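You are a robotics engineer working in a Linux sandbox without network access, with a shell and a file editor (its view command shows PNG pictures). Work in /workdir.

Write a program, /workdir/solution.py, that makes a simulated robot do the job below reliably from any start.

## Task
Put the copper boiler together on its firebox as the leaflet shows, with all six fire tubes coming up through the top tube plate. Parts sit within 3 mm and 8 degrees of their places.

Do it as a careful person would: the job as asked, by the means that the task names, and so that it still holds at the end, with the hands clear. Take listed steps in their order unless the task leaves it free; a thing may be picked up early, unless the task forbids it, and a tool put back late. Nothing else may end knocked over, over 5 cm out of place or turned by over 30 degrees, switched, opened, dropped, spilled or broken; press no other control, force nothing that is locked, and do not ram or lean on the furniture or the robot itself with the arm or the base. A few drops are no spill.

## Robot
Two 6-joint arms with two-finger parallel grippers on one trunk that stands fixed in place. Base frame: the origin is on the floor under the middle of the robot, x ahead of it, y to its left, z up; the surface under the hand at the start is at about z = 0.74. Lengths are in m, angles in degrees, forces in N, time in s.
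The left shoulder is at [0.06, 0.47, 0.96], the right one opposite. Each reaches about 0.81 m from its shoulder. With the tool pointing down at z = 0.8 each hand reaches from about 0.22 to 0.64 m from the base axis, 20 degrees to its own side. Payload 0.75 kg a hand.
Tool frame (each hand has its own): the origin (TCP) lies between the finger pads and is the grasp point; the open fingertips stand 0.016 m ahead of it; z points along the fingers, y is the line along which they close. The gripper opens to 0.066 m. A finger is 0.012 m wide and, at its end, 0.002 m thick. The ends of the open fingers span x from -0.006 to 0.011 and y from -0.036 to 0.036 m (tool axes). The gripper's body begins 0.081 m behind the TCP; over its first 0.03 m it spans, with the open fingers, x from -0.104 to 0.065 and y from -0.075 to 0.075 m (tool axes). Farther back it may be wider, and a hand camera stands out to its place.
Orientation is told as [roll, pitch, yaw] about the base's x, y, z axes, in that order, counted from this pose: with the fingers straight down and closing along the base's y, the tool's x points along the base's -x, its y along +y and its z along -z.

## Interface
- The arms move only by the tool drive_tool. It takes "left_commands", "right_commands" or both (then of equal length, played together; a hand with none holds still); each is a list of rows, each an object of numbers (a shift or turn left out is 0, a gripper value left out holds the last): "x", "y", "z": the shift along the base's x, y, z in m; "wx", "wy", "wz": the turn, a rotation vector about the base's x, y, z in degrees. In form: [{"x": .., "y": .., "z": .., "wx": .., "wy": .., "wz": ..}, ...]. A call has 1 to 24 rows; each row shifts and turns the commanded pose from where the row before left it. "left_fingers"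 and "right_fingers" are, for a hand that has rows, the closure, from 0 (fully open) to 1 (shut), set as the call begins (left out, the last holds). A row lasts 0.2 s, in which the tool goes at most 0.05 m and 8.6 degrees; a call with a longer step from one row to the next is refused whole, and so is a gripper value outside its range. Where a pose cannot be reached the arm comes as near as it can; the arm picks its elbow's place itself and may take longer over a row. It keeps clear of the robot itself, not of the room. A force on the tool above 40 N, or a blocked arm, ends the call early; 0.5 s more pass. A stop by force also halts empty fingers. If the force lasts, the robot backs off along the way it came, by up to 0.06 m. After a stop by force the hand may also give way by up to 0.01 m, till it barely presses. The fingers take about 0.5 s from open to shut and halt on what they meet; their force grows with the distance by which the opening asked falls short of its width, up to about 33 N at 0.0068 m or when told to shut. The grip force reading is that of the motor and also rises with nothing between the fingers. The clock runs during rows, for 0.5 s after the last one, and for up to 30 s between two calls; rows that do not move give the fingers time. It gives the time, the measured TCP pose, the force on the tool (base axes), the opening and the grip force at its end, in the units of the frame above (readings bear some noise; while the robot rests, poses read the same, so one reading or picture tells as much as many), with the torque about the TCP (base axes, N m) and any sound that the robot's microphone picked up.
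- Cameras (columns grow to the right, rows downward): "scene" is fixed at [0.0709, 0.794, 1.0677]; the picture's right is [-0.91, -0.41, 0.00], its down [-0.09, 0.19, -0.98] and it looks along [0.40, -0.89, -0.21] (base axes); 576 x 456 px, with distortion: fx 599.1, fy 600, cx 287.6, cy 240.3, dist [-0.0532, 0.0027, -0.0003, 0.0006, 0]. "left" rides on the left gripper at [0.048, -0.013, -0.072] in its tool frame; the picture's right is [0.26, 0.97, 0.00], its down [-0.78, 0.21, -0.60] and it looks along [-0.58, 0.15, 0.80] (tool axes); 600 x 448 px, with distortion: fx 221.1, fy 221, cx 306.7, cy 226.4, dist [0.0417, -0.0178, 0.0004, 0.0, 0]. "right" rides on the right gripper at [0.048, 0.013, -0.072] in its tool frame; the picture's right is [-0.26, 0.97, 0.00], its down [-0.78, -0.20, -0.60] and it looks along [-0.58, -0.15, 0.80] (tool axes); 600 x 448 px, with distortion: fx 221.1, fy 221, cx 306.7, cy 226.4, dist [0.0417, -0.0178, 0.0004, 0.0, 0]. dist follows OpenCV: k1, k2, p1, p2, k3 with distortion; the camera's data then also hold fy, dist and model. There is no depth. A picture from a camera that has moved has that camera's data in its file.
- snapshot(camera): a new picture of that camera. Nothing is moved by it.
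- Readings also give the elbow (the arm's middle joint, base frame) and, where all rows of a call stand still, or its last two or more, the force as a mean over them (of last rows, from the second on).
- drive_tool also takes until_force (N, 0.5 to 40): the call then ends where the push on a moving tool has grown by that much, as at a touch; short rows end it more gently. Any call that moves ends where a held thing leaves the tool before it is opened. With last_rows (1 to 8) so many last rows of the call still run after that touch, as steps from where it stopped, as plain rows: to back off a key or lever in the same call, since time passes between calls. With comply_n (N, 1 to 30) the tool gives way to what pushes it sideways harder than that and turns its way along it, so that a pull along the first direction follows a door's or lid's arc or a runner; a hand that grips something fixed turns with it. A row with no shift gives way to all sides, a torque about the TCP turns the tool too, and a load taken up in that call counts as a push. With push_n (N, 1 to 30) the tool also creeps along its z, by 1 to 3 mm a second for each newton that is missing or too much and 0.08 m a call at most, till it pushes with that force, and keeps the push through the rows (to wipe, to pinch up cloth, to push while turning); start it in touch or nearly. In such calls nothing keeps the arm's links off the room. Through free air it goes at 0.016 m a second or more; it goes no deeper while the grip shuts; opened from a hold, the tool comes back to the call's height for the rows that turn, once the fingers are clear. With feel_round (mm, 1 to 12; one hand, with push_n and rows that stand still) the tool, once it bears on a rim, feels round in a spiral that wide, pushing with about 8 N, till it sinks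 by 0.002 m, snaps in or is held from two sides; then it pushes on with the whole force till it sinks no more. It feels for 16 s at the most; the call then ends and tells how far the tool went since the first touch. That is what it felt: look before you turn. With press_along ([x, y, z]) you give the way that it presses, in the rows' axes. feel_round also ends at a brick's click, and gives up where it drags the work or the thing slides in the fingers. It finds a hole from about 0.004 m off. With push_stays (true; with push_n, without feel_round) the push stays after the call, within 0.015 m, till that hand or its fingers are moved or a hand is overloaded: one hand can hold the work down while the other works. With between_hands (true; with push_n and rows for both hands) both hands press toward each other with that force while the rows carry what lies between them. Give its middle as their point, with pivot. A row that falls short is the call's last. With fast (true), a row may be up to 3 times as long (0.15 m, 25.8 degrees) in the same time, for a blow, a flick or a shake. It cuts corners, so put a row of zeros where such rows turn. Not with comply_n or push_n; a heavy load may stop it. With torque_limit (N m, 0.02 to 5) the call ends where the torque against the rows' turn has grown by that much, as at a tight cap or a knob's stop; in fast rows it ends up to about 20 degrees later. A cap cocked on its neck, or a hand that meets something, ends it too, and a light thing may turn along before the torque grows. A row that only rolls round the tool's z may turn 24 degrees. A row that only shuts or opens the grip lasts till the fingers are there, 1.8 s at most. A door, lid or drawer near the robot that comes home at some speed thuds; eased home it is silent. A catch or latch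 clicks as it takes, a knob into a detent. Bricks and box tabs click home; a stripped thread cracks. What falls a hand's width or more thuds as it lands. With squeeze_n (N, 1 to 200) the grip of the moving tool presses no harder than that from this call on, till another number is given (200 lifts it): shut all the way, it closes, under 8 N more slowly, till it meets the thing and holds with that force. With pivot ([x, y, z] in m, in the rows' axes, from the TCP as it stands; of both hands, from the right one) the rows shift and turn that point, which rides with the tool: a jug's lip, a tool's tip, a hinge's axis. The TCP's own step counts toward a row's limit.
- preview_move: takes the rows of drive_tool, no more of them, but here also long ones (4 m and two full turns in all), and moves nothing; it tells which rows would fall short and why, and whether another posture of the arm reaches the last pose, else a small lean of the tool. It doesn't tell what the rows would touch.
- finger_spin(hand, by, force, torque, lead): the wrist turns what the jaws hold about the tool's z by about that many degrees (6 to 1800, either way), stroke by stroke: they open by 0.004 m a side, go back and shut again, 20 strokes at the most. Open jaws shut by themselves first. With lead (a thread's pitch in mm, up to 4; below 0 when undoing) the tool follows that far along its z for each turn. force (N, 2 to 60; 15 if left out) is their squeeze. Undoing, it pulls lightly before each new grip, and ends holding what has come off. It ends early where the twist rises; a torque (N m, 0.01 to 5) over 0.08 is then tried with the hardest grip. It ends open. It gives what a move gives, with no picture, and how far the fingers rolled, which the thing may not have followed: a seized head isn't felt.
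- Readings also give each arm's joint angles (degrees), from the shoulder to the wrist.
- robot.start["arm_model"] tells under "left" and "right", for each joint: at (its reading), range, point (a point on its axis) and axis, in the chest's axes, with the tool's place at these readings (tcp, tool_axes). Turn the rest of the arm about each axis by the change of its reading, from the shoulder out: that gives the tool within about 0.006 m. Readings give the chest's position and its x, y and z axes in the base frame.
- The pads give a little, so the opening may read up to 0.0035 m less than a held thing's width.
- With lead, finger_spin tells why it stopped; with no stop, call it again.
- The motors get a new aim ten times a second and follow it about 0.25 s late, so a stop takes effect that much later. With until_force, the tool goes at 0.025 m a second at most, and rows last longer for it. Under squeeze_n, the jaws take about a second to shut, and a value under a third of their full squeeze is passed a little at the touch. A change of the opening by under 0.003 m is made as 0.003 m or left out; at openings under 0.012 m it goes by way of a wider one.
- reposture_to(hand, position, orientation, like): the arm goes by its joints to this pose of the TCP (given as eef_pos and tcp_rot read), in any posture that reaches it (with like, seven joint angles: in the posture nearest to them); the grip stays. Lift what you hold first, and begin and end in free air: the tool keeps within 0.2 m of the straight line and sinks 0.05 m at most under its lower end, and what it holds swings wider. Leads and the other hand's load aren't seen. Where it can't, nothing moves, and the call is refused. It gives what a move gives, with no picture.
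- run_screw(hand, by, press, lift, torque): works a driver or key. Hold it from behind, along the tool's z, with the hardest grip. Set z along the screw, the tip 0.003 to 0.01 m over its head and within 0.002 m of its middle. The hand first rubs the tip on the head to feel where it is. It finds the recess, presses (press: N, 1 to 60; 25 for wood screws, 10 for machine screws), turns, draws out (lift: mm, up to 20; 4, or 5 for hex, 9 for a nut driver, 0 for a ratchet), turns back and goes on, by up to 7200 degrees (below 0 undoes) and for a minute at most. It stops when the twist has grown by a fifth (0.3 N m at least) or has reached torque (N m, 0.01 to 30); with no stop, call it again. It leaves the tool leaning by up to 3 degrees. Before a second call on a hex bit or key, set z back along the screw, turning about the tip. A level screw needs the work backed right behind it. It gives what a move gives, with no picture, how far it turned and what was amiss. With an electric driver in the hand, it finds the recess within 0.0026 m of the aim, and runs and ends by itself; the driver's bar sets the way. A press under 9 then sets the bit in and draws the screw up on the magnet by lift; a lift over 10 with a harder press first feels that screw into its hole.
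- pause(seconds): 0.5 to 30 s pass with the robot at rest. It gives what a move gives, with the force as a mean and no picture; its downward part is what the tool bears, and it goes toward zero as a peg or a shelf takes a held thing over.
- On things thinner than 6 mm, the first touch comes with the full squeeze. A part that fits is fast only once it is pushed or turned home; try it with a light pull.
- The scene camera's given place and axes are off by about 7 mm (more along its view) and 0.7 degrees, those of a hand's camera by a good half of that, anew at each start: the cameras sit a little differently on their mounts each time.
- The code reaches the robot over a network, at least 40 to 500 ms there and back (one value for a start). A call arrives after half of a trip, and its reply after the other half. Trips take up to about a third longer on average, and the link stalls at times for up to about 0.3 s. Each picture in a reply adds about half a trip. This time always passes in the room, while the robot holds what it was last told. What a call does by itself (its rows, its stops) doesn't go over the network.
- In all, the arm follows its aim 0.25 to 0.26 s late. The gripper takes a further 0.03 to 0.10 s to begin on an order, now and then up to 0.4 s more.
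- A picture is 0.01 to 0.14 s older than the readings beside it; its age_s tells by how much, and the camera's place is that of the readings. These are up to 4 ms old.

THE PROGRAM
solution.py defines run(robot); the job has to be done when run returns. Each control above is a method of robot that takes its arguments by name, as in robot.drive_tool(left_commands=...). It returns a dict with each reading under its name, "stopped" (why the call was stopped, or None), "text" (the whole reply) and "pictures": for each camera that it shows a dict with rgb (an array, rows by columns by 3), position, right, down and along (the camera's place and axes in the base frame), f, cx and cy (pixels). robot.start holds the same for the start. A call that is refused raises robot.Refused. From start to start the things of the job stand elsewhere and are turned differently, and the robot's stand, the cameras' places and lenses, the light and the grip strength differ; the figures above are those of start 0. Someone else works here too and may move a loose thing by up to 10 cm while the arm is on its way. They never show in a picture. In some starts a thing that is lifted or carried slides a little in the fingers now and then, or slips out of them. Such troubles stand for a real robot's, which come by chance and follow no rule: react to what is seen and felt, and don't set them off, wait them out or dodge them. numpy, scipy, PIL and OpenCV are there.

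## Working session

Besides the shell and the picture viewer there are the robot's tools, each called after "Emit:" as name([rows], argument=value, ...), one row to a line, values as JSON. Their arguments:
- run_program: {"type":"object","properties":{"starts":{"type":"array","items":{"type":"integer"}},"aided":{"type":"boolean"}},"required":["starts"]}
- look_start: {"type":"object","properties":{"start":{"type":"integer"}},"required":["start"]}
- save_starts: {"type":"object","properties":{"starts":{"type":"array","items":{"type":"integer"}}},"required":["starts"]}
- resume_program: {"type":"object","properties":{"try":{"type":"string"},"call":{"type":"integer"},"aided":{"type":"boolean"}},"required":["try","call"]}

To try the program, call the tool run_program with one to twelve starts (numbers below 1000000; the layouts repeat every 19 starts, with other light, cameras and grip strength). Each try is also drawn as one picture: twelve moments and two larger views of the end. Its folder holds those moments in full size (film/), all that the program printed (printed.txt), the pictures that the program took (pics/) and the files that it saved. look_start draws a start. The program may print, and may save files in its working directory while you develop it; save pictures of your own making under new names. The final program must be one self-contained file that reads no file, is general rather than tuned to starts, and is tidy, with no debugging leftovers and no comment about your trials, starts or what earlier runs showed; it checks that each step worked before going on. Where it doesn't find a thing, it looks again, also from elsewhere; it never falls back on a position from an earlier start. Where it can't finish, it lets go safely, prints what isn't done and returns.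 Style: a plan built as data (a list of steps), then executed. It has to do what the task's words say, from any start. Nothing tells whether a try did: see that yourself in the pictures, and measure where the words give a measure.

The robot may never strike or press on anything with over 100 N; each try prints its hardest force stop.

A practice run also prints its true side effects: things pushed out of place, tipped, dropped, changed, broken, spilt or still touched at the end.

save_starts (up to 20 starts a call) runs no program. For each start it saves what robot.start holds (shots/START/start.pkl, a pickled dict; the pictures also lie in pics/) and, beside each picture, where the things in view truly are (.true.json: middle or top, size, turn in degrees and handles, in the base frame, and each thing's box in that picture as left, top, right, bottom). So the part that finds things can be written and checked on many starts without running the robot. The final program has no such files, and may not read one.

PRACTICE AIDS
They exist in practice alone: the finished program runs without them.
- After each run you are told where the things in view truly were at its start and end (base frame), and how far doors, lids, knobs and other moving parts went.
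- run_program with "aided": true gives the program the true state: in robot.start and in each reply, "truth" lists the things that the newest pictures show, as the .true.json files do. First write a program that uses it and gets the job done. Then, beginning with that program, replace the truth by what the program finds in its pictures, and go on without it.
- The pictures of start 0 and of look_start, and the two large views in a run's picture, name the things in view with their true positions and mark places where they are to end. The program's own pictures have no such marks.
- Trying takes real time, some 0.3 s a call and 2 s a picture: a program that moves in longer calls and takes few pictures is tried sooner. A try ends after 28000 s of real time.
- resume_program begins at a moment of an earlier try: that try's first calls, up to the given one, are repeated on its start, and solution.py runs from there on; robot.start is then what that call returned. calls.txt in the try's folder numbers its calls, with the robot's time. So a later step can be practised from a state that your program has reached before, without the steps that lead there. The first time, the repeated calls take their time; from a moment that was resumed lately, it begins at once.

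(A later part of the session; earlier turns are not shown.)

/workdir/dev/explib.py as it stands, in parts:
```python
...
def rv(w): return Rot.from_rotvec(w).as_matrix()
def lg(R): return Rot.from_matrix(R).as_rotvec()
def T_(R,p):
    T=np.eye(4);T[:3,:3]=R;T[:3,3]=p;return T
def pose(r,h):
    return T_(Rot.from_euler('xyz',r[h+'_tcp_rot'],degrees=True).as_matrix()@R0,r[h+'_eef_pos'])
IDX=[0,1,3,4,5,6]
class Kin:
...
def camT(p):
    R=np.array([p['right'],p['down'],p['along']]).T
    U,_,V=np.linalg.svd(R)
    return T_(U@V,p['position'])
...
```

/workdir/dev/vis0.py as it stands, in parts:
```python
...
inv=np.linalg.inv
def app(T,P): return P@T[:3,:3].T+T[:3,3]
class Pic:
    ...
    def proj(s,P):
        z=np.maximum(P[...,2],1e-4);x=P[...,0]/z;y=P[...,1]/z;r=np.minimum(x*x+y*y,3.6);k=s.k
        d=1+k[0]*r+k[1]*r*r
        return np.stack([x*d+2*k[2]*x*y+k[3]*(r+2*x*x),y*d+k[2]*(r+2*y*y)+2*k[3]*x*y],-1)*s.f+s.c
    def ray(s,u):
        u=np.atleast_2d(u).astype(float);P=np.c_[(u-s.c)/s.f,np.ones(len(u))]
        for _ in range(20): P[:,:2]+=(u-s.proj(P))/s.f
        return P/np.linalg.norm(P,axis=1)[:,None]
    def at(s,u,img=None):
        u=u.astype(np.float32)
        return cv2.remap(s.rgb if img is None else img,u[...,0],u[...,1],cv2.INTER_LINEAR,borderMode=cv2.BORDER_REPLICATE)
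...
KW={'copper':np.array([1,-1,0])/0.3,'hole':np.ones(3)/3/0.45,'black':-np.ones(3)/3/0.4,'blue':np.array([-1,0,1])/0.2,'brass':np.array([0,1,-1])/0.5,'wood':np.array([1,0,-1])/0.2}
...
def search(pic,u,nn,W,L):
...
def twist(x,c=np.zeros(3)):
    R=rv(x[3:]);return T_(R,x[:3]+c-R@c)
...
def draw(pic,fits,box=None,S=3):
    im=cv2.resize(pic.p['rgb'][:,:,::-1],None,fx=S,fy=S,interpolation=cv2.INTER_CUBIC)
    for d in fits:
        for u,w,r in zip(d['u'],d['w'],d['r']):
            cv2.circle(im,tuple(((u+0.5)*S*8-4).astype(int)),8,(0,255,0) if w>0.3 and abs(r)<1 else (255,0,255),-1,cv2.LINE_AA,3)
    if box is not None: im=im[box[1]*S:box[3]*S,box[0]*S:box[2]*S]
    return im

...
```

```bash
cd /workdir/dev; cat > f2.py <<'EOF'
from vis0 import *
import pickle
from scipy.optimize import least_squares
np.set_printoptions(precision=2,suppress=True,linewidth=220,sign=' ',floatmode='fixed')
g0=dict(ax=9.,bx=-2,tz=16.,cx=-7.,ox=9.,oy=1.,kx=22.,ky=20.)
def fing(g,o):
    X=[];Tn=[];O=[]
    for s in (1,-1):
        for p0,p1,out,n,a,b in (((g['ax'],0,g['tz']),(g['bx'],0,g['tz']),(0,-1,1),6,.2,.8),((g['bx'],0,g['tz']),(g['cx'],0,-50),(-1,-1,0),24,.05,1),((g['ox'],g['oy'],g['tz']),(g['kx'],g['ky'],-30),(1,1,0),24,.05,.95)):
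            p0=np.array(p0)*[1,s,1]/1000+[0,s*o/2,0];p1=np.array(p1)*[1,s,1]/1000+[0,s*o/2,0]
            f=np.linspace(a,b,n)[:,None];X.append(p0+f*(p1-p0));Tn.append(np.tile(p1-p0,(n,1)));O.append(np.tile(np.array(out)*[1,s,1],(n,1)))
    return np.vstack(X),np.vstack(Tn),np.vstack(O)
def lines(pic,M,X,Tn,O):
    u=pic.proj(app(M,X));t=pic.proj(app(M,X+Tn*1e-3))-u;o=pic.proj(app(M,X+O*1e-4))-u
    nn=np.c_[-t[:,1],t[:,0]];nn/=np.linalg.norm(nn,axis=1)[:,None];nn*=np.sign((nn*o).sum(1))[:,None]
    return u,nn,(u[:,0]>6)&(u[:,0]<594)&(u[:,1]<442)
groups=[]
L=pickle.load(open('../runs/006_start6/log.pkl','rb'));st=L[0]['r']
for h in ('left','right'):
    groups.append(dict(m=inv(pose(st,h))@camT(st['pictures'][h]),pics=[(Pic(e['pic']),e['r'][h+'_opening']) for e in L if 'pic' in e and e['cam']==h and e['r'][h+'_opening']>0.03],x=np.zeros(6)))
for s in range(19):
    st=pickle.load(open(f'../shots/{s}/start.pkl','rb'))
    for h in ('left','right'):
        groups.append(dict(m=inv(pose(st,h))@camT(st['pictures'][h]),pics=[(Pic(st['pictures'][h]),0.066)],x=np.zeros(6)))
print(np.array([G['m'][:3,3] for G in groups[:8]])*1000)
W=np.tile(KW['black'],(108,1))
def Mof(G,x): return inv(twist(x,G['m'][:3,3])@G['m'])
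gg=np.arange(-8,8.1,1)/1000;grid=np.stack(np.meshgrid(gg,gg,gg),-1).reshape(-1,3)
def init(G,g):
    pic,o=G['pics'][0];X,Tn,O=fing(g,o);u,nn,ok=lines(pic,inv(G['m']),X,Tn,O);l=np.log(pic.rgb+8)
    p=pic.proj(app(inv(G['m']),X[None]-grid[:,None]))
    sc=np.clip(((pic.at(p-3*nn,l)-pic.at(p+3*nn,l))*W).sum(2),0,1).mean(1)
    G['x']=np.r_[grid[sc.argmax()],0,0,0]
keys=list(g0);g=dict(g0)
def solve(groups,Ls):
  global g
  for Lr in Ls:
    obs=[]
    for i,G in enumerate(groups):
        for pic,o in G['pics']:
            X,Tn,O=fing(g,o);u,nn,ok=lines(pic,Mof(G,G['x']),X,Tn,O);off,w=search(pic,u,nn,W,Lr)
            obs.append((i,pic,o,u+nn*off[:,None],nn,w*ok))
    def res(z):
        g2=dict(zip(keys,z[:len(keys)]));r=[];cache={}
        for i,pic,o,m,nn,w in obs:
            if o not in cache: cache[o]=fing(g2,o)[0]
            r.append(((pic.proj(app(Mof(groups[i],z[len(keys)+6*i:][:6]/1000),cache[o]))-m)*nn).sum(1)*w/(0.2*Lr))
        return np.r_[np.concatenate(r),(z[len(keys):].reshape(-1,6)/[2.5,2.5,2.5,5,5,5]).ravel()]
    z=np.r_[[g[k] for k in keys],np.concatenate([G['x']*1000 for G in groups])]
    s=least_squares(res,z,loss='soft_l1',max_nfev=5);g=dict(zip(keys,s.x))
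    for i,G in enumerate(groups): G['x']=s.x[len(keys)+6*i:][:6]/1000
    print(Lr,{k:round(float(v),2) for k,v in g.items()},np.median(abs(s.fun))*0.2*Lr)
for G in groups[:2]: init(G,g)
solve(groups[:2],(25,15,8,4,2))
for G in groups[2:]: init(G,g)
solve(groups,(8,4,2,2))
X=np.array([G['x'] for G in groups]);print(X[:2]*1000,X.mean(0)*1000,X.std(0)*1000,X[::2].mean(0)*1000,X[1::2].mean(0)*1000)
G=groups[1];ims=[]
for pic,o in G['pics'][:3:2]:
    X,Tn,O=fing(g,o);u,nn,ok=lines(pic,Mof(G,G['x']),X,Tn,O);off,w=search(pic,u,nn,W,2)
    ims.append(draw(pic,[dict(u=u,w=w,r=off*2)],(0,140,600,448),2))
cv2.imwrite('../v/a.png',np.vstack(ims))
pickle.dump([G['x'] for G in groups[:2]],open('mount6.pkl','wb'))
EOF
time python3 f2.py
```

```text
[[ 47.60 -12.57 -72.28]
 [ 48.36  12.93 -73.27]
 [ 47.81 -13.40 -72.36]
 [ 48.51  12.93 -73.30]
 [ 48.18 -12.12 -72.60]
 [ 48.08  12.84 -72.99]
 [ 47.63 -12.50 -72.18]
 [ 48.48  12.61 -73.31]]
25 {'ax': 6.47, 'bx': 4.13, 'tz': 15.44, 'cx': -5.36, 'ox': 15.24, 'oy': -0.45, 'kx': 24.47, 'ky': 17.41} 0.6479252432829996
15 {'ax': -15.14, 'bx': 4.56, 'tz': 17.37, 'cx': -7.21, 'ox': 14.41, 'oy': 1.49, 'kx': 24.74, 'ky': 17.83} 0.46826924650796375
8 {'ax': -14.88, 'bx': 2.86, 'tz': 8.18, 'cx': -7.94, 'ox': 16.51, 'oy': 5.26, 'kx': 24.92, 'ky': 18.17} 0.3862325916301079
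4 {'ax': -14.88, 'bx': 1.99, 'tz': 5.45, 'cx': -8.26, 'ox': 17.39, 'oy': 6.43, 'kx': 25.12, 'ky': 18.69} 0.2717869430609752
2 {'ax': -14.88, 'bx': 1.99, 'tz': 5.45, 'cx': -8.26, 'ox': 17.39, 'oy': 6.43, 'kx': 25.12, 'ky': 18.69} 0.19092684984207606
8 {'ax': -14.91, 'bx': 0.89, 'tz': 1.92, 'cx': -8.63, 'ox': 18.86, 'oy': 3.7, 'kx': 25.38, 'ky': 17.01} 0.6715959187531579
4 {'ax': -14.91, 'bx': 0.94, 'tz': 1.73, 'cx': -8.77, 'ox': 18.86, 'oy': 3.72, 'kx': 25.33, 'ky': 17.01} 0.40594590718751467
2 {'ax': -14.91, 'bx': 1.25, 'tz': 1.35, 'cx': -9.08, 'ox': 18.87, 'oy': 4.05, 'kx': 25.25, 'ky': 17.24} 0.17804629619485624
2 {'ax': -14.92, 'bx': -1.2, 'tz': -1.78, 'cx': -10.91, 'ox': 15.62, 'oy': 7.25, 'kx': 21.5, 'ky': 18.68} 0.12449100536648659
[[ -3.71   2.30   3.84  27.83  -3.23  12.18]
 [ -1.45  -4.65   5.27 -18.23   1.44 -12.88]] [ 1.89 -0.21  2.29 -0.96 -0.05  1.99] [  3.23   3.43   3.78   8.37   5.05  10.66] [ 1.85  2.61  1.81  4.88  0.07  9.91] [ 1.92 -3.03  2.77 -6.80 -0.18 -5.93]
real	0m12.787s
user	0m15.424s
sys	0m0.523s
```

View /workdir/v/a.png

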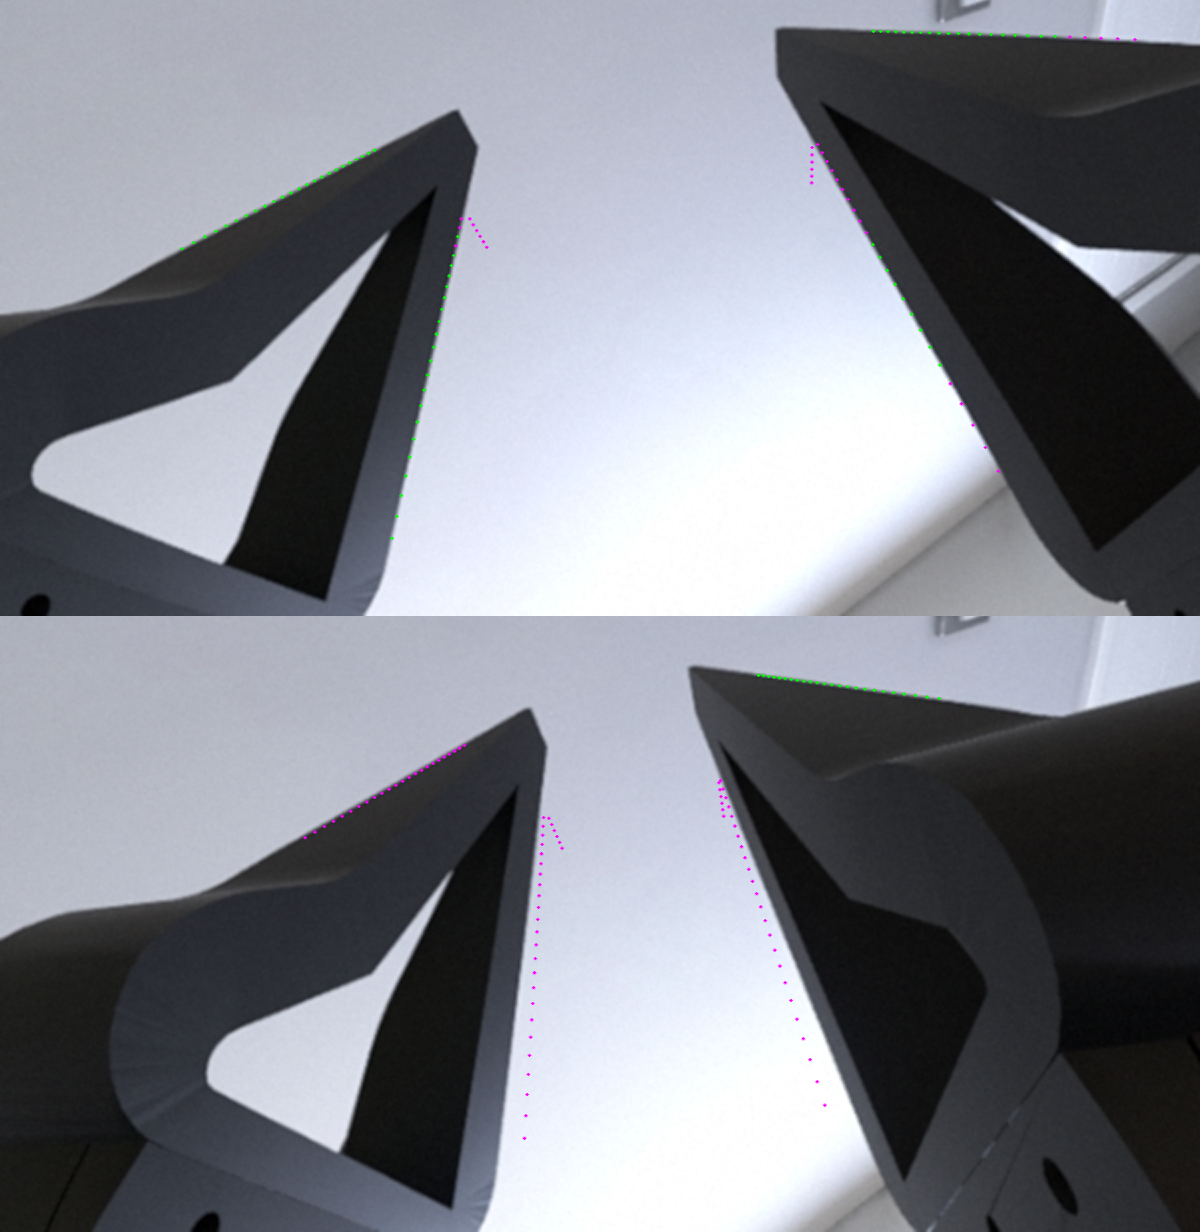

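```bash
cd /workdir/dev; cat > f3.py <<'EOF'
from vis0 import *
import pickle
np.set_printoptions(precision=2,suppress=True,linewidth=220,sign=' ',floatmode='fixed')
L=pickle.load(open('../runs/006_start6/log.pkl','rb'));st=L[0]['r']
L2=pickle.load(open('../runs/005_start4/log.pkl','rb'))
for h in ('left','right'):
    M=np.array([(inv(pose(e['r'],h))@camT(e['pic']))[:3,3]*1000 for e in L2 if 'pic' in e and e['cam']==h]);print(h,M.mean(0),M.std(0))
for h in ('left','right'):
    P=[e for e in L if 'pic' in e and e['cam']==h][:5]
    mnt=inv(pose(P[0]['r'],h))@camT(P[0]['pic']);print(h,mnt[:3,3]*1000)
    pic=Pic(P[0]['pic']);obs={}
    for e in P:
        a=cv2.GaussianBlur(e['pic']['rgb'],(0,0),0.6).mean(2);a=cv2.resize(a,None,fx=4,fy=4,interpolation=cv2.INTER_CUBIC)
        m=(a<85).astype(np.uint8);m[:560]=0
        cs=sorted(cv2.findContours(m,cv2.RETR_EXTERNAL,cv2.CHAIN_APPROX_NONE)[0],key=lambda c:-cv2.contourArea(c))[:2]
        cs.sort(key=lambda c:c[:,0,0].mean())
        for s,c in zip((-1,1),cs):
            c=(c[:,0]+0.5)/4-0.5;x=c[:,0]*s
            near=c[x<x.min()+45];A=near[near[:,1].argmin()]
            # inner edge
            R=pic.ray(c)@mnt[:3,:3].T
            def plane(sel):
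                return np.linalg.svd(R[sel],full_matrices=False)[2][2]
            inner=np.zeros(len(c),bool)
            for v in range(int(A[1])+35,400,4):
                k=np.flatnonzero(abs(c[:,1]-v)<0.3);inner[k[x[k].argmin()]]=1
            tip=np.zeros(len(c),bool)
            for v in np.arange(A[1]+4,A[1]+16):
                k=np.flatnonzero(abs(c[:,1]-v)<0.3);tip[k[x[k].argmin()]]=1
            outer=np.zeros(len(c),bool)
            for v in np.arange(A[0]+s*8,A[0]+s*110,s*2):
                k=np.flatnonzero(abs(c[:,0]-v)<0.3);outer[k[c[k,1].argmin()]]=1
            ni,nt,no=plane(inner),plane(tip),plane(outer)
            o=mnt[:3,3]*1000-[0,s*e['r'][h+'_opening']*500,0]
            for nm,d in (('A',np.cross(nt,no)),('B',np.cross(nt,ni))): obs.setdefault((s,nm),[]).append((o,d/np.linalg.norm(d)))
            for nm,n in (('inner',ni),('outer',no)): obs.setdefault((s,nm),[]).append((o,n))
    for k,v in obs.items():
        if len(k[1])==1:
            A=sum(np.eye(3)-np.outer(d,d) for o,d in v);b=sum((np.eye(3)-np.outer(d,d))@o for o,d in v);p=np.linalg.solve(A,b)
            print(k,p,'res',np.array([np.linalg.norm(np.cross(p-o,d)) for o,d in v]))
        else:
            N=np.array([n for o,n in v]);b=np.array([n@o for o,n in v])
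            print(k,[np.r_[np.linalg.lstsq(N[:,:2],b-N[:,2]*z,rcond=None)[0],z] for z in (16,-30,-50)])
EOF
python3 f3.py
```

```text
left [ 48.22 -11.91 -72.32] [ 0.30  0.20  0.28]
right [ 48.13  12.88 -73.25] [ 0.29  0.21  0.17]
left [ 48.12 -12.46 -71.89]
(-1, 'A') [ 16.48   0.89  12.17] res [ 0.07  0.07  0.11  0.03  0.14]
(-1, 'B') [ 47.34   4.81 -68.80] res [ 14.78   7.27   1.20   8.72  12.64]
(-1, 'inner') [array([  8.10,   1.45,  16.00]), array([ -8.79,  -3.22, -30.00]), array([-16.14,  -5.25, -50.00])]
(-1, 'outer') [array([ 15.54,   2.11,  16.00]), array([ 24.50, -18.54, -30.00]), array([ 28.40, -27.52, -50.00])]
(1, 'A') [ 16.22   1.74  12.19] res [ 0.13  0.21  0.12  0.05  0.04]
(1, 'B') [  1.13   1.95  12.78] res [ 0.52  0.22  0.21  0.10  0.31]
(1, 'inner') [array([  0.53,   2.30,  16.00]), array([ -5.69,   6.91, -30.00]), array([ -8.39,   8.92, -50.00])]
(1, 'outer') [array([15.53, -0.27, 16.00]), array([ 24.35,  21.83, -30.00]), array([ 28.19,  31.44, -50.00])]
right [ 47.65  12.77 -72.67]
(-1, 'A') [ 11.89   1.19  12.02] res [ 0.02  0.08  0.02  0.17  0.07]
(-1, 'B') [-0.05  1.96  9.64] res [ 1.12  1.46  0.25  1.63  0.73]
(-1, 'inner') [array([  5.28,   4.65,  16.00]), array([-15.13,  -5.31, -30.00]), array([-24.00,  -9.64, -50.00])]
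(-1, 'outer') [array([ 11.35,   3.90,  16.00]), array([ 20.22, -18.23, -30.00]), array([ 24.08, -27.85, -50.00])]
(1, 'A') [ 12.55   2.15  11.28] res [ 0.09  0.04  0.14  0.21  0.12]
(1, 'B') [ 14.61   0.41 -13.29] res [ 4.69  2.54  0.14  6.80  9.26]
(1, 'inner') [array([  2.84,   2.17,  16.00]), array([-13.87,   6.51, -30.00]), array([-21.13,   8.39, -50.00])]
(1, 'outer') [array([ 11.41,   0.51,  16.00]), array([ 20.49,  21.05, -30.00]), array([ 24.43,  29.98, -50.00])]
```

```bash
cd /workdir/dev; python3 - <<'EOF'
s=open('f2.py').read()
s=s.replace("g0=dict(ax=9.,bx=-2,tz=16.,cx=-7.,ox=9.,oy=1.,kx=22.,ky=20.)","g0=dict(bx=1.5,by=0.,tz=12.5,cx=-10.,cy=5.,ox=13.5,oy=0.,kx=22.,ky=20.)")
s=s.replace("((g['ax'],0,g['tz']),(g['bx'],0,g['tz']),(0,-1,1),6,.2,.8),((g['bx'],0,g['tz']),(g['cx'],0,-50),(-1,-1,0),24,.05,1),((g['ox'],g['oy'],g['tz']),","((g0['ox'],0,g['tz']),(g0['bx'],0,g['tz']),(0,-1,1),6,.25,.75),((g['bx'],g['by'],13),(g['cx'],g['cy'],-50),(-1,-1,0),24,.05,1),((g['ox'],g['oy'],13),")
s=s.replace("/[2.5,2.5,2.5,5,5,5]).ravel()]","/[2.5,2.5,2.5,5,5,5]).ravel(),(z[:len(keys)]-[g0[k] for k in keys])/20]")
s=s.replace("s=least_squares(res,z,loss='soft_l1',max_nfev=5)","s=least_squares(res,z,loss='soft_l1',max_nfev=25,x_scale=1.0)")
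s=s.replace("solve(groups[:2],(25,15,8,4,2))","solve(groups[:2],(14,10,8,4,2))")
s=s.replace("solve(groups,(8,4,2,2))","solve(groups,(8,4,2))")
open('f2.py','w').write(s)
EOF
time python3 f2.py | tail -n +9
```

```text
14 {'bx': 3.94, 'by': 0.22, 'tz': 11.02, 'cx': -15.4, 'cy': 5.68, 'ox': 13.92, 'oy': 1.46, 'kx': 22.11, 'ky': 21.28} 0.23115136906905387
10 {'bx': 5.27, 'by': -0.16, 'tz': 11.19, 'cx': -17.51, 'cy': 6.05, 'ox': 13.97, 'oy': 1.74, 'kx': 22.6, 'ky': 19.8} 0.0850722925598516
8 {'bx': 5.37, 'by': -0.18, 'tz': 11.09, 'cx': -17.64, 'cy': 6.1, 'ox': 13.99, 'oy': 1.62, 'kx': 22.6, 'ky': 19.79} 0.07629592354555847
4 {'bx': 5.47, 'by': -0.22, 'tz': 11.08, 'cx': -17.77, 'cy': 6.18, 'ox': 14.03, 'oy': 1.57, 'kx': 22.63, 'ky': 19.75} 0.07018825373080011
2 {'bx': 5.55, 'by': -0.23, 'tz': 11.08, 'cx': -17.8, 'cy': 6.19, 'ox': 14.09, 'oy': 1.55, 'kx': 22.66, 'ky': 19.71} 0.06955810030699268
8 {'bx': -0.92, 'by': 0.13, 'tz': 13.69, 'cx': -23.21, 'cy': 6.18, 'ox': 9.06, 'oy': 3.66, 'kx': 18.1, 'ky': 20.9} 0.13006256836333954
4 {'bx': -0.72, 'by': 0.04, 'tz': 13.37, 'cx': -23.24, 'cy': 6.23, 'ox': 9.06, 'oy': 3.01, 'kx': 18.0, 'ky': 20.62} 0.08797832841253428
2 {'bx': -0.48, 'by': -0.02, 'tz': 13.17, 'cx': -23.31, 'cy': 6.32, 'ox': 9.2, 'oy': 2.68, 'kx': 18.06, 'ky': 20.54} 0.0701671647886074
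[[-6.14 -1.59  1.81 -1.86 -5.91 -3.30]
 [-3.50 -1.21  2.66  7.08 -1.44  2.95]] [-0.32 -0.77 -0.44 -3.08  0.34 -2.56] [  3.30   3.12   4.72   6.55   4.95  12.49] [-0.50 -0.03 -0.50 -4.69  0.52 -3.04] [-0.13 -1.51 -0.39 -1.48  0.17 -2.07]
real	0m22.456s
user	0m28.170s
sys	0m0.511s
```

View /workdir/v/a.png

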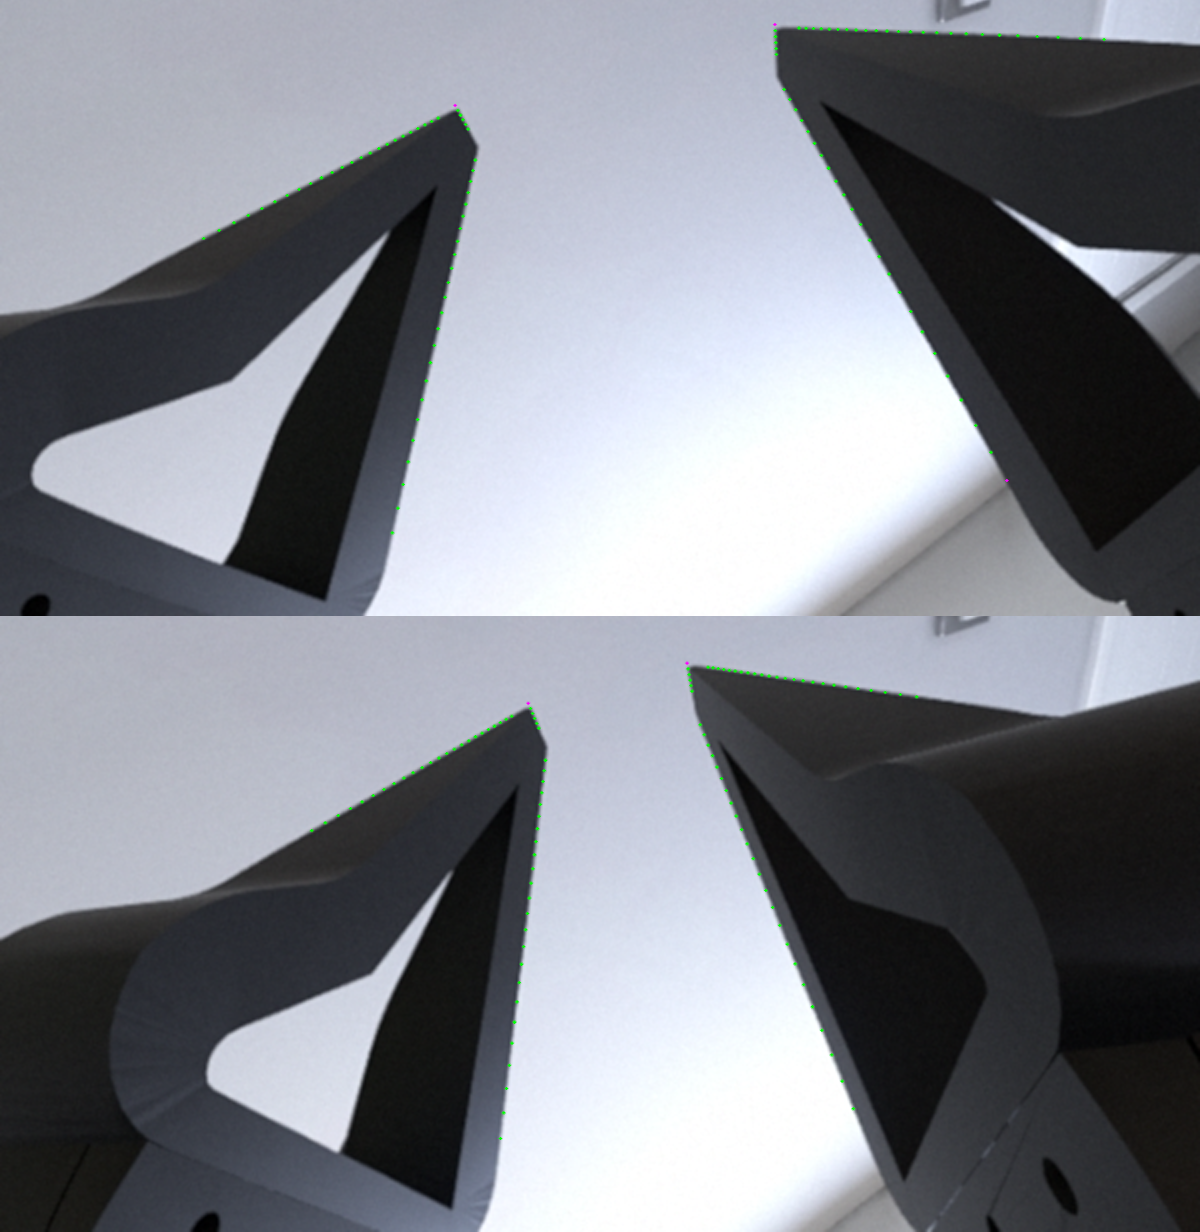

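```bash
cd /workdir/dev; cat > a4.py <<'EOF'
from explib import *
np.set_printoptions(precision=2,suppress=True,linewidth=200,sign=' ',floatmode='fixed')
def fk(q,s):
    Rz=lambda a:rv([0,0,a]);Ry=lambda a:rv([0,a,0])
    R=Rz(s*q[0])@Ry(q[1]);p=np.array([0.06,-s*0.47,0.96])+R@[0.05955,0,0.3];R=R@Ry(q[2]);p=p+R@[0,0,0.3];R=R@Rz(s*q[3])@Ry(q[4])@Rz(s*q[5])
    return T_(R,p+R@[0,0,0.2])
for run in ('005_start4','005_start9'):
  L=pickle.load(open('../runs/'+run+'/log.pkl','rb'))
  for h,s in (('right',1),('left',-1)):
    E=[e for e in L if 'qt' in e and e['h']==h]
    d=[]
    for e in E:
        q=np.radians(np.array(e['r'][h+'_joint angles'])[IDX]);D=np.linalg.inv(fk(q,s))@pose(e['r'],h);d.append(np.r_[D[:3,3]*1000,np.degrees(lg(D[:3,:3]))])
    print(run,h,'model',np.mean(d,0),np.std(d,0))
    k=Kin(L[0]['r'],h)
    for j in range(6):
        out=''
        for sg in (1,-1):
            S=[e for e in E if sg*(e['q1']-e['q0'])[j]>np.radians(0.25) and sg*e['dq'][j]>5e-4]
            lag=np.degrees([(e['lag']+e['qt']-e['q1'])[j] for e in S]);big=np.array([e['n']>1 for e in S])*1.
            if j==1: x=np.array([0.306*np.sin(e['q1'][1]+0.196)+0.6*0.3*np.sin(e['q1'][1]+e['q1'][2]) for e in S])
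            elif j==2: x=np.array([np.sin(e['q1'][1]+e['q1'][2]) for e in S])
            elif j==4: x=np.array([np.sin(e['q1'][1]+e['q1'][2]+e['q1'][4]) for e in S])
            else: x=np.array([e['q1'][j] for e in S])
            A=np.c_[np.ones(len(S)),x-x.mean(),big];c=np.linalg.lstsq(A,lag,rcond=None)[0]
            out+=' | %+d n=%d mean %.2f sd %.2f  c=%s x0=%.2f res %.2f'%(sg,len(S),lag.mean(),lag.std(),c,x.mean(),(lag-A@c).std())
        print('  j',j,out)
EOF
python3 a4.py
```

```text
005_start4 right model [-0.05  0.04 -0.23 -0.01 -0.04  0.03] [ 0.30  0.28  0.30  0.05  0.06  0.05]
  j 0  | +1 n=9 mean 0.21 sd 0.08  c=[ 0.19 -0.23  0.03] x0=0.79 res 0.06 | -1 n=17 mean -0.03 sd 0.11  c=[-0.02 -0.12 -0.02] x0=0.53 res 0.11
  j 1  | +1 n=22 mean -0.15 sd 0.27  c=[-0.17 -1.93  0.04] x0=0.29 res 0.19 | -1 n=22 mean -2.37 sd 0.49  c=[-2.33 -5.31 -0.08] x0=0.27 res 0.19
  j 2  | +1 n=27 mean 0.19 sd 0.31  c=[ 0.17 -0.35  0.03] x0=0.87 res 0.30 | -1 n=28 mean -0.61 sd 0.30  c=[-0.66  0.94  0.11] x0=0.90 res 0.29
  j 3  | +1 n=26 mean 0.11 sd 0.49  c=[ 0.05  0.62  0.13] x0=0.16 res 0.39 | -1 n=20 mean -0.23 sd 0.35  c=[-0.12 -0.01 -0.26] x0=0.04 res 0.33
  j 4  | +1 n=27 mean -0.16 sd 0.26  c=[-0.21 -0.26  0.11] x0=0.29 res 0.25 | -1 n=32 mean -0.07 sd 0.25  c=[-0.05  0.59 -0.04] x0=0.36 res 0.23
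  j 5  | +1 n=24 mean 0.30 sd 0.29  c=[ 0.20 -0.14  0.23] x0=0.01 res 0.26 | -1 n=27 mean -0.17 sd 0.54  c=[-0.09  0.46 -0.16] x0=-0.23 res 0.41
005_start4 left model [-0.05  0.03 -0.22 -0.00 -0.04 -0.05] [ 0.29  0.33  0.34  0.04  0.05  0.05]
  j 0  | +1 n=14 mean 0.11 sd 0.09  c=[ 0.07  0.09  0.06] x0=0.93 res 0.08 | -1 n=13 mean -0.17 sd 0.07  c=[-0.14 -0.02 -0.04] x0=0.83 res 0.06
  j 1  | +1 n=26 mean -0.25 sd 0.20  c=[-0.31 -0.86  0.14] x0=0.41 res 0.19 | -1 n=24 mean -2.62 sd 0.44  c=[-2.60 -5.03 -0.06] x0=0.36 res 0.20
  j 2  | +1 n=35 mean -0.19 sd 0.24  c=[-0.25 -0.40  0.18] x0=0.94 res 0.22 | -1 n=30 mean -0.87 sd 0.42  c=[-0.85  0.97 -0.04] x0=0.97 res 0.42
  j 3  | +1 n=26 mean 0.08 sd 0.14  c=[ 0.03  0.21  0.11] x0=0.04 res 0.12 | -1 n=25 mean -0.01 sd 0.17  c=[-0.02 -0.00  0.01] x0=-0.15 res 0.17
  j 4  | +1 n=33 mean 0.05 sd 0.28  c=[-0.01  0.07  0.14] x0=0.39 res 0.27 | -1 n=22 mean 0.05 sd 0.28  c=[ 0.10 -1.16 -0.13] x0=0.44 res 0.24
  j 5  | +1 n=23 mean 0.03 sd 0.24  c=[-0.00 -0.11  0.06] x0=0.18 res 0.23 | -1 n=30 mean -0.08 sd 0.19  c=[-0.02 -0.05 -0.16] x0=-0.12 res 0.17
005_start9 right model [-0.11  0.05 -0.27 -0.00 -0.05  0.04] [ 0.26  0.27  0.27  0.04  0.06  0.05]
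  j 0  | +1 n=16 mean 0.06 sd 0.22  c=[-0.00  0.57  0.11] x0=0.79 res 0.12 | -1 n=24 mean -0.32 sd 0.28  c=[-0.27  0.40 -0.09] x0=0.69 res 0.24
  j 1  | +1 n=22 mean -0.16 sd 0.24  c=[-0.08 -1.11 -0.16] x0=0.30 res 0.20 | -1 n=21 mean -2.24 sd 0.58  c=[-2.44 -4.13  0.36] x0=0.29 res 0.21
  j 2  | +1 n=27 mean 0.19 sd 0.33  c=[ 0.27 -0.37 -0.19] x0=0.86 res 0.32 | -1 n=25 mean -0.73 sd 0.48  c=[-0.76  0.89  0.06] x0=0.91 res 0.47
  j 3  | +1 n=30 mean 0.21 sd 0.33  c=[ 0.14  0.11  0.18] x0=0.18 res 0.31 | -1 n=21 mean 0.08 sd 0.37  c=[ 0.11  0.14 -0.06] x0=0.10 res 0.37
  j 4  | +1 n=26 mean 0.06 sd 0.39  c=[ 0.03  0.06  0.07] x0=0.27 res 0.38 | -1 n=26 mean -0.25 sd 0.22  c=[-0.25 -0.24  0.00] x0=0.35 res 0.22
  j 5  | +1 n=29 mean 0.06 sd 0.44  c=[ 0.03  0.00  0.08] x0=-0.13 res 0.44 | -1 n=28 mean -0.28 sd 0.47  c=[-0.18  0.14 -0.22] x0=-0.32 res 0.44
005_start9 left model [-0.08  0.03 -0.28 -0.01 -0.05 -0.05] [ 0.27  0.29  0.26  0.04  0.05  0.05]
  j 0  | +1 n=17 mean 0.08 sd 0.12  c=[ 0.07  0.12  0.01] x0=0.96 res 0.12 | -1 n=18 mean -0.19 sd 0.17  c=[-0.19 -0.22  0.00] x0=0.83 res 0.17
  j 1  | +1 n=24 mean -0.09 sd 0.29  c=[-0.13 -2.40  0.11] x0=0.34 res 0.22 | -1 n=26 mean -2.22 sd 0.52  c=[-2.18 -5.44 -0.09] x0=0.32 res 0.18
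  j 2  | +1 n=30 mean -0.06 sd 0.27  c=[-0.06  0.21  0.02] x0=0.89 res 0.27 | -1 n=32 mean -0.80 sd 0.42  c=[-0.82  1.00  0.06] x0=0.92 res 0.41
  j 3  | +1 n=31 mean -0.07 sd 0.38  c=[-0.13  0.57  0.17] x0=0.01 res 0.35 | -1 n=32 mean 0.10 sd 0.43  c=[ 0.19  0.74 -0.22] x0=-0.11 res 0.32
  j 4  | +1 n=31 mean -0.04 sd 0.29  c=[-0.05 -0.16  0.03] x0=0.39 res 0.28 | -1 n=24 mean -0.30 sd 0.26  c=[-0.25  0.15 -0.14] x0=0.43 res 0.25
  j 5  | +1 n=34 mean 0.01 sd 0.40  c=[-0.10  0.32  0.27] x0=0.17 res 0.33 | -1 n=26 mean -0.15 sd 0.41  c=[-0.10  0.09 -0.13] x0=-0.04 res 0.40
```

```bash
cd /workdir; ls; ls dev runs v | head -100; wc -l dev/*.py
```

```text
dev
pics
runs
shots
solution.py
start0
v
dev:
a1.py
a2.py
a3.py
a4.py
e1.py
e2.py
e3.py
explib.py
f1.py
f2.py
f3.py
fits0.pkl
fits1.pkl
g0.py
g1.py
mount6.pkl
vis0.py

runs:
002_start11
003_start0
004_start4
005_start4
005_start9
006_start6

v:
a.png
b.png
scenes1.png
scenes2.png
   15 dev/a1.py
   15 dev/a2.py
   29 dev/a3.py
   27 dev/a4.py
   17 dev/e1.py
   30 dev/e2.py
   10 dev/e3.py
  118 dev/explib.py
   20 dev/f1.py
   63 dev/f2.py
   43 dev/f3.py
   44 dev/g0.py
   44 dev/g1.py
  174 dev/vis0.py
  649 total
```

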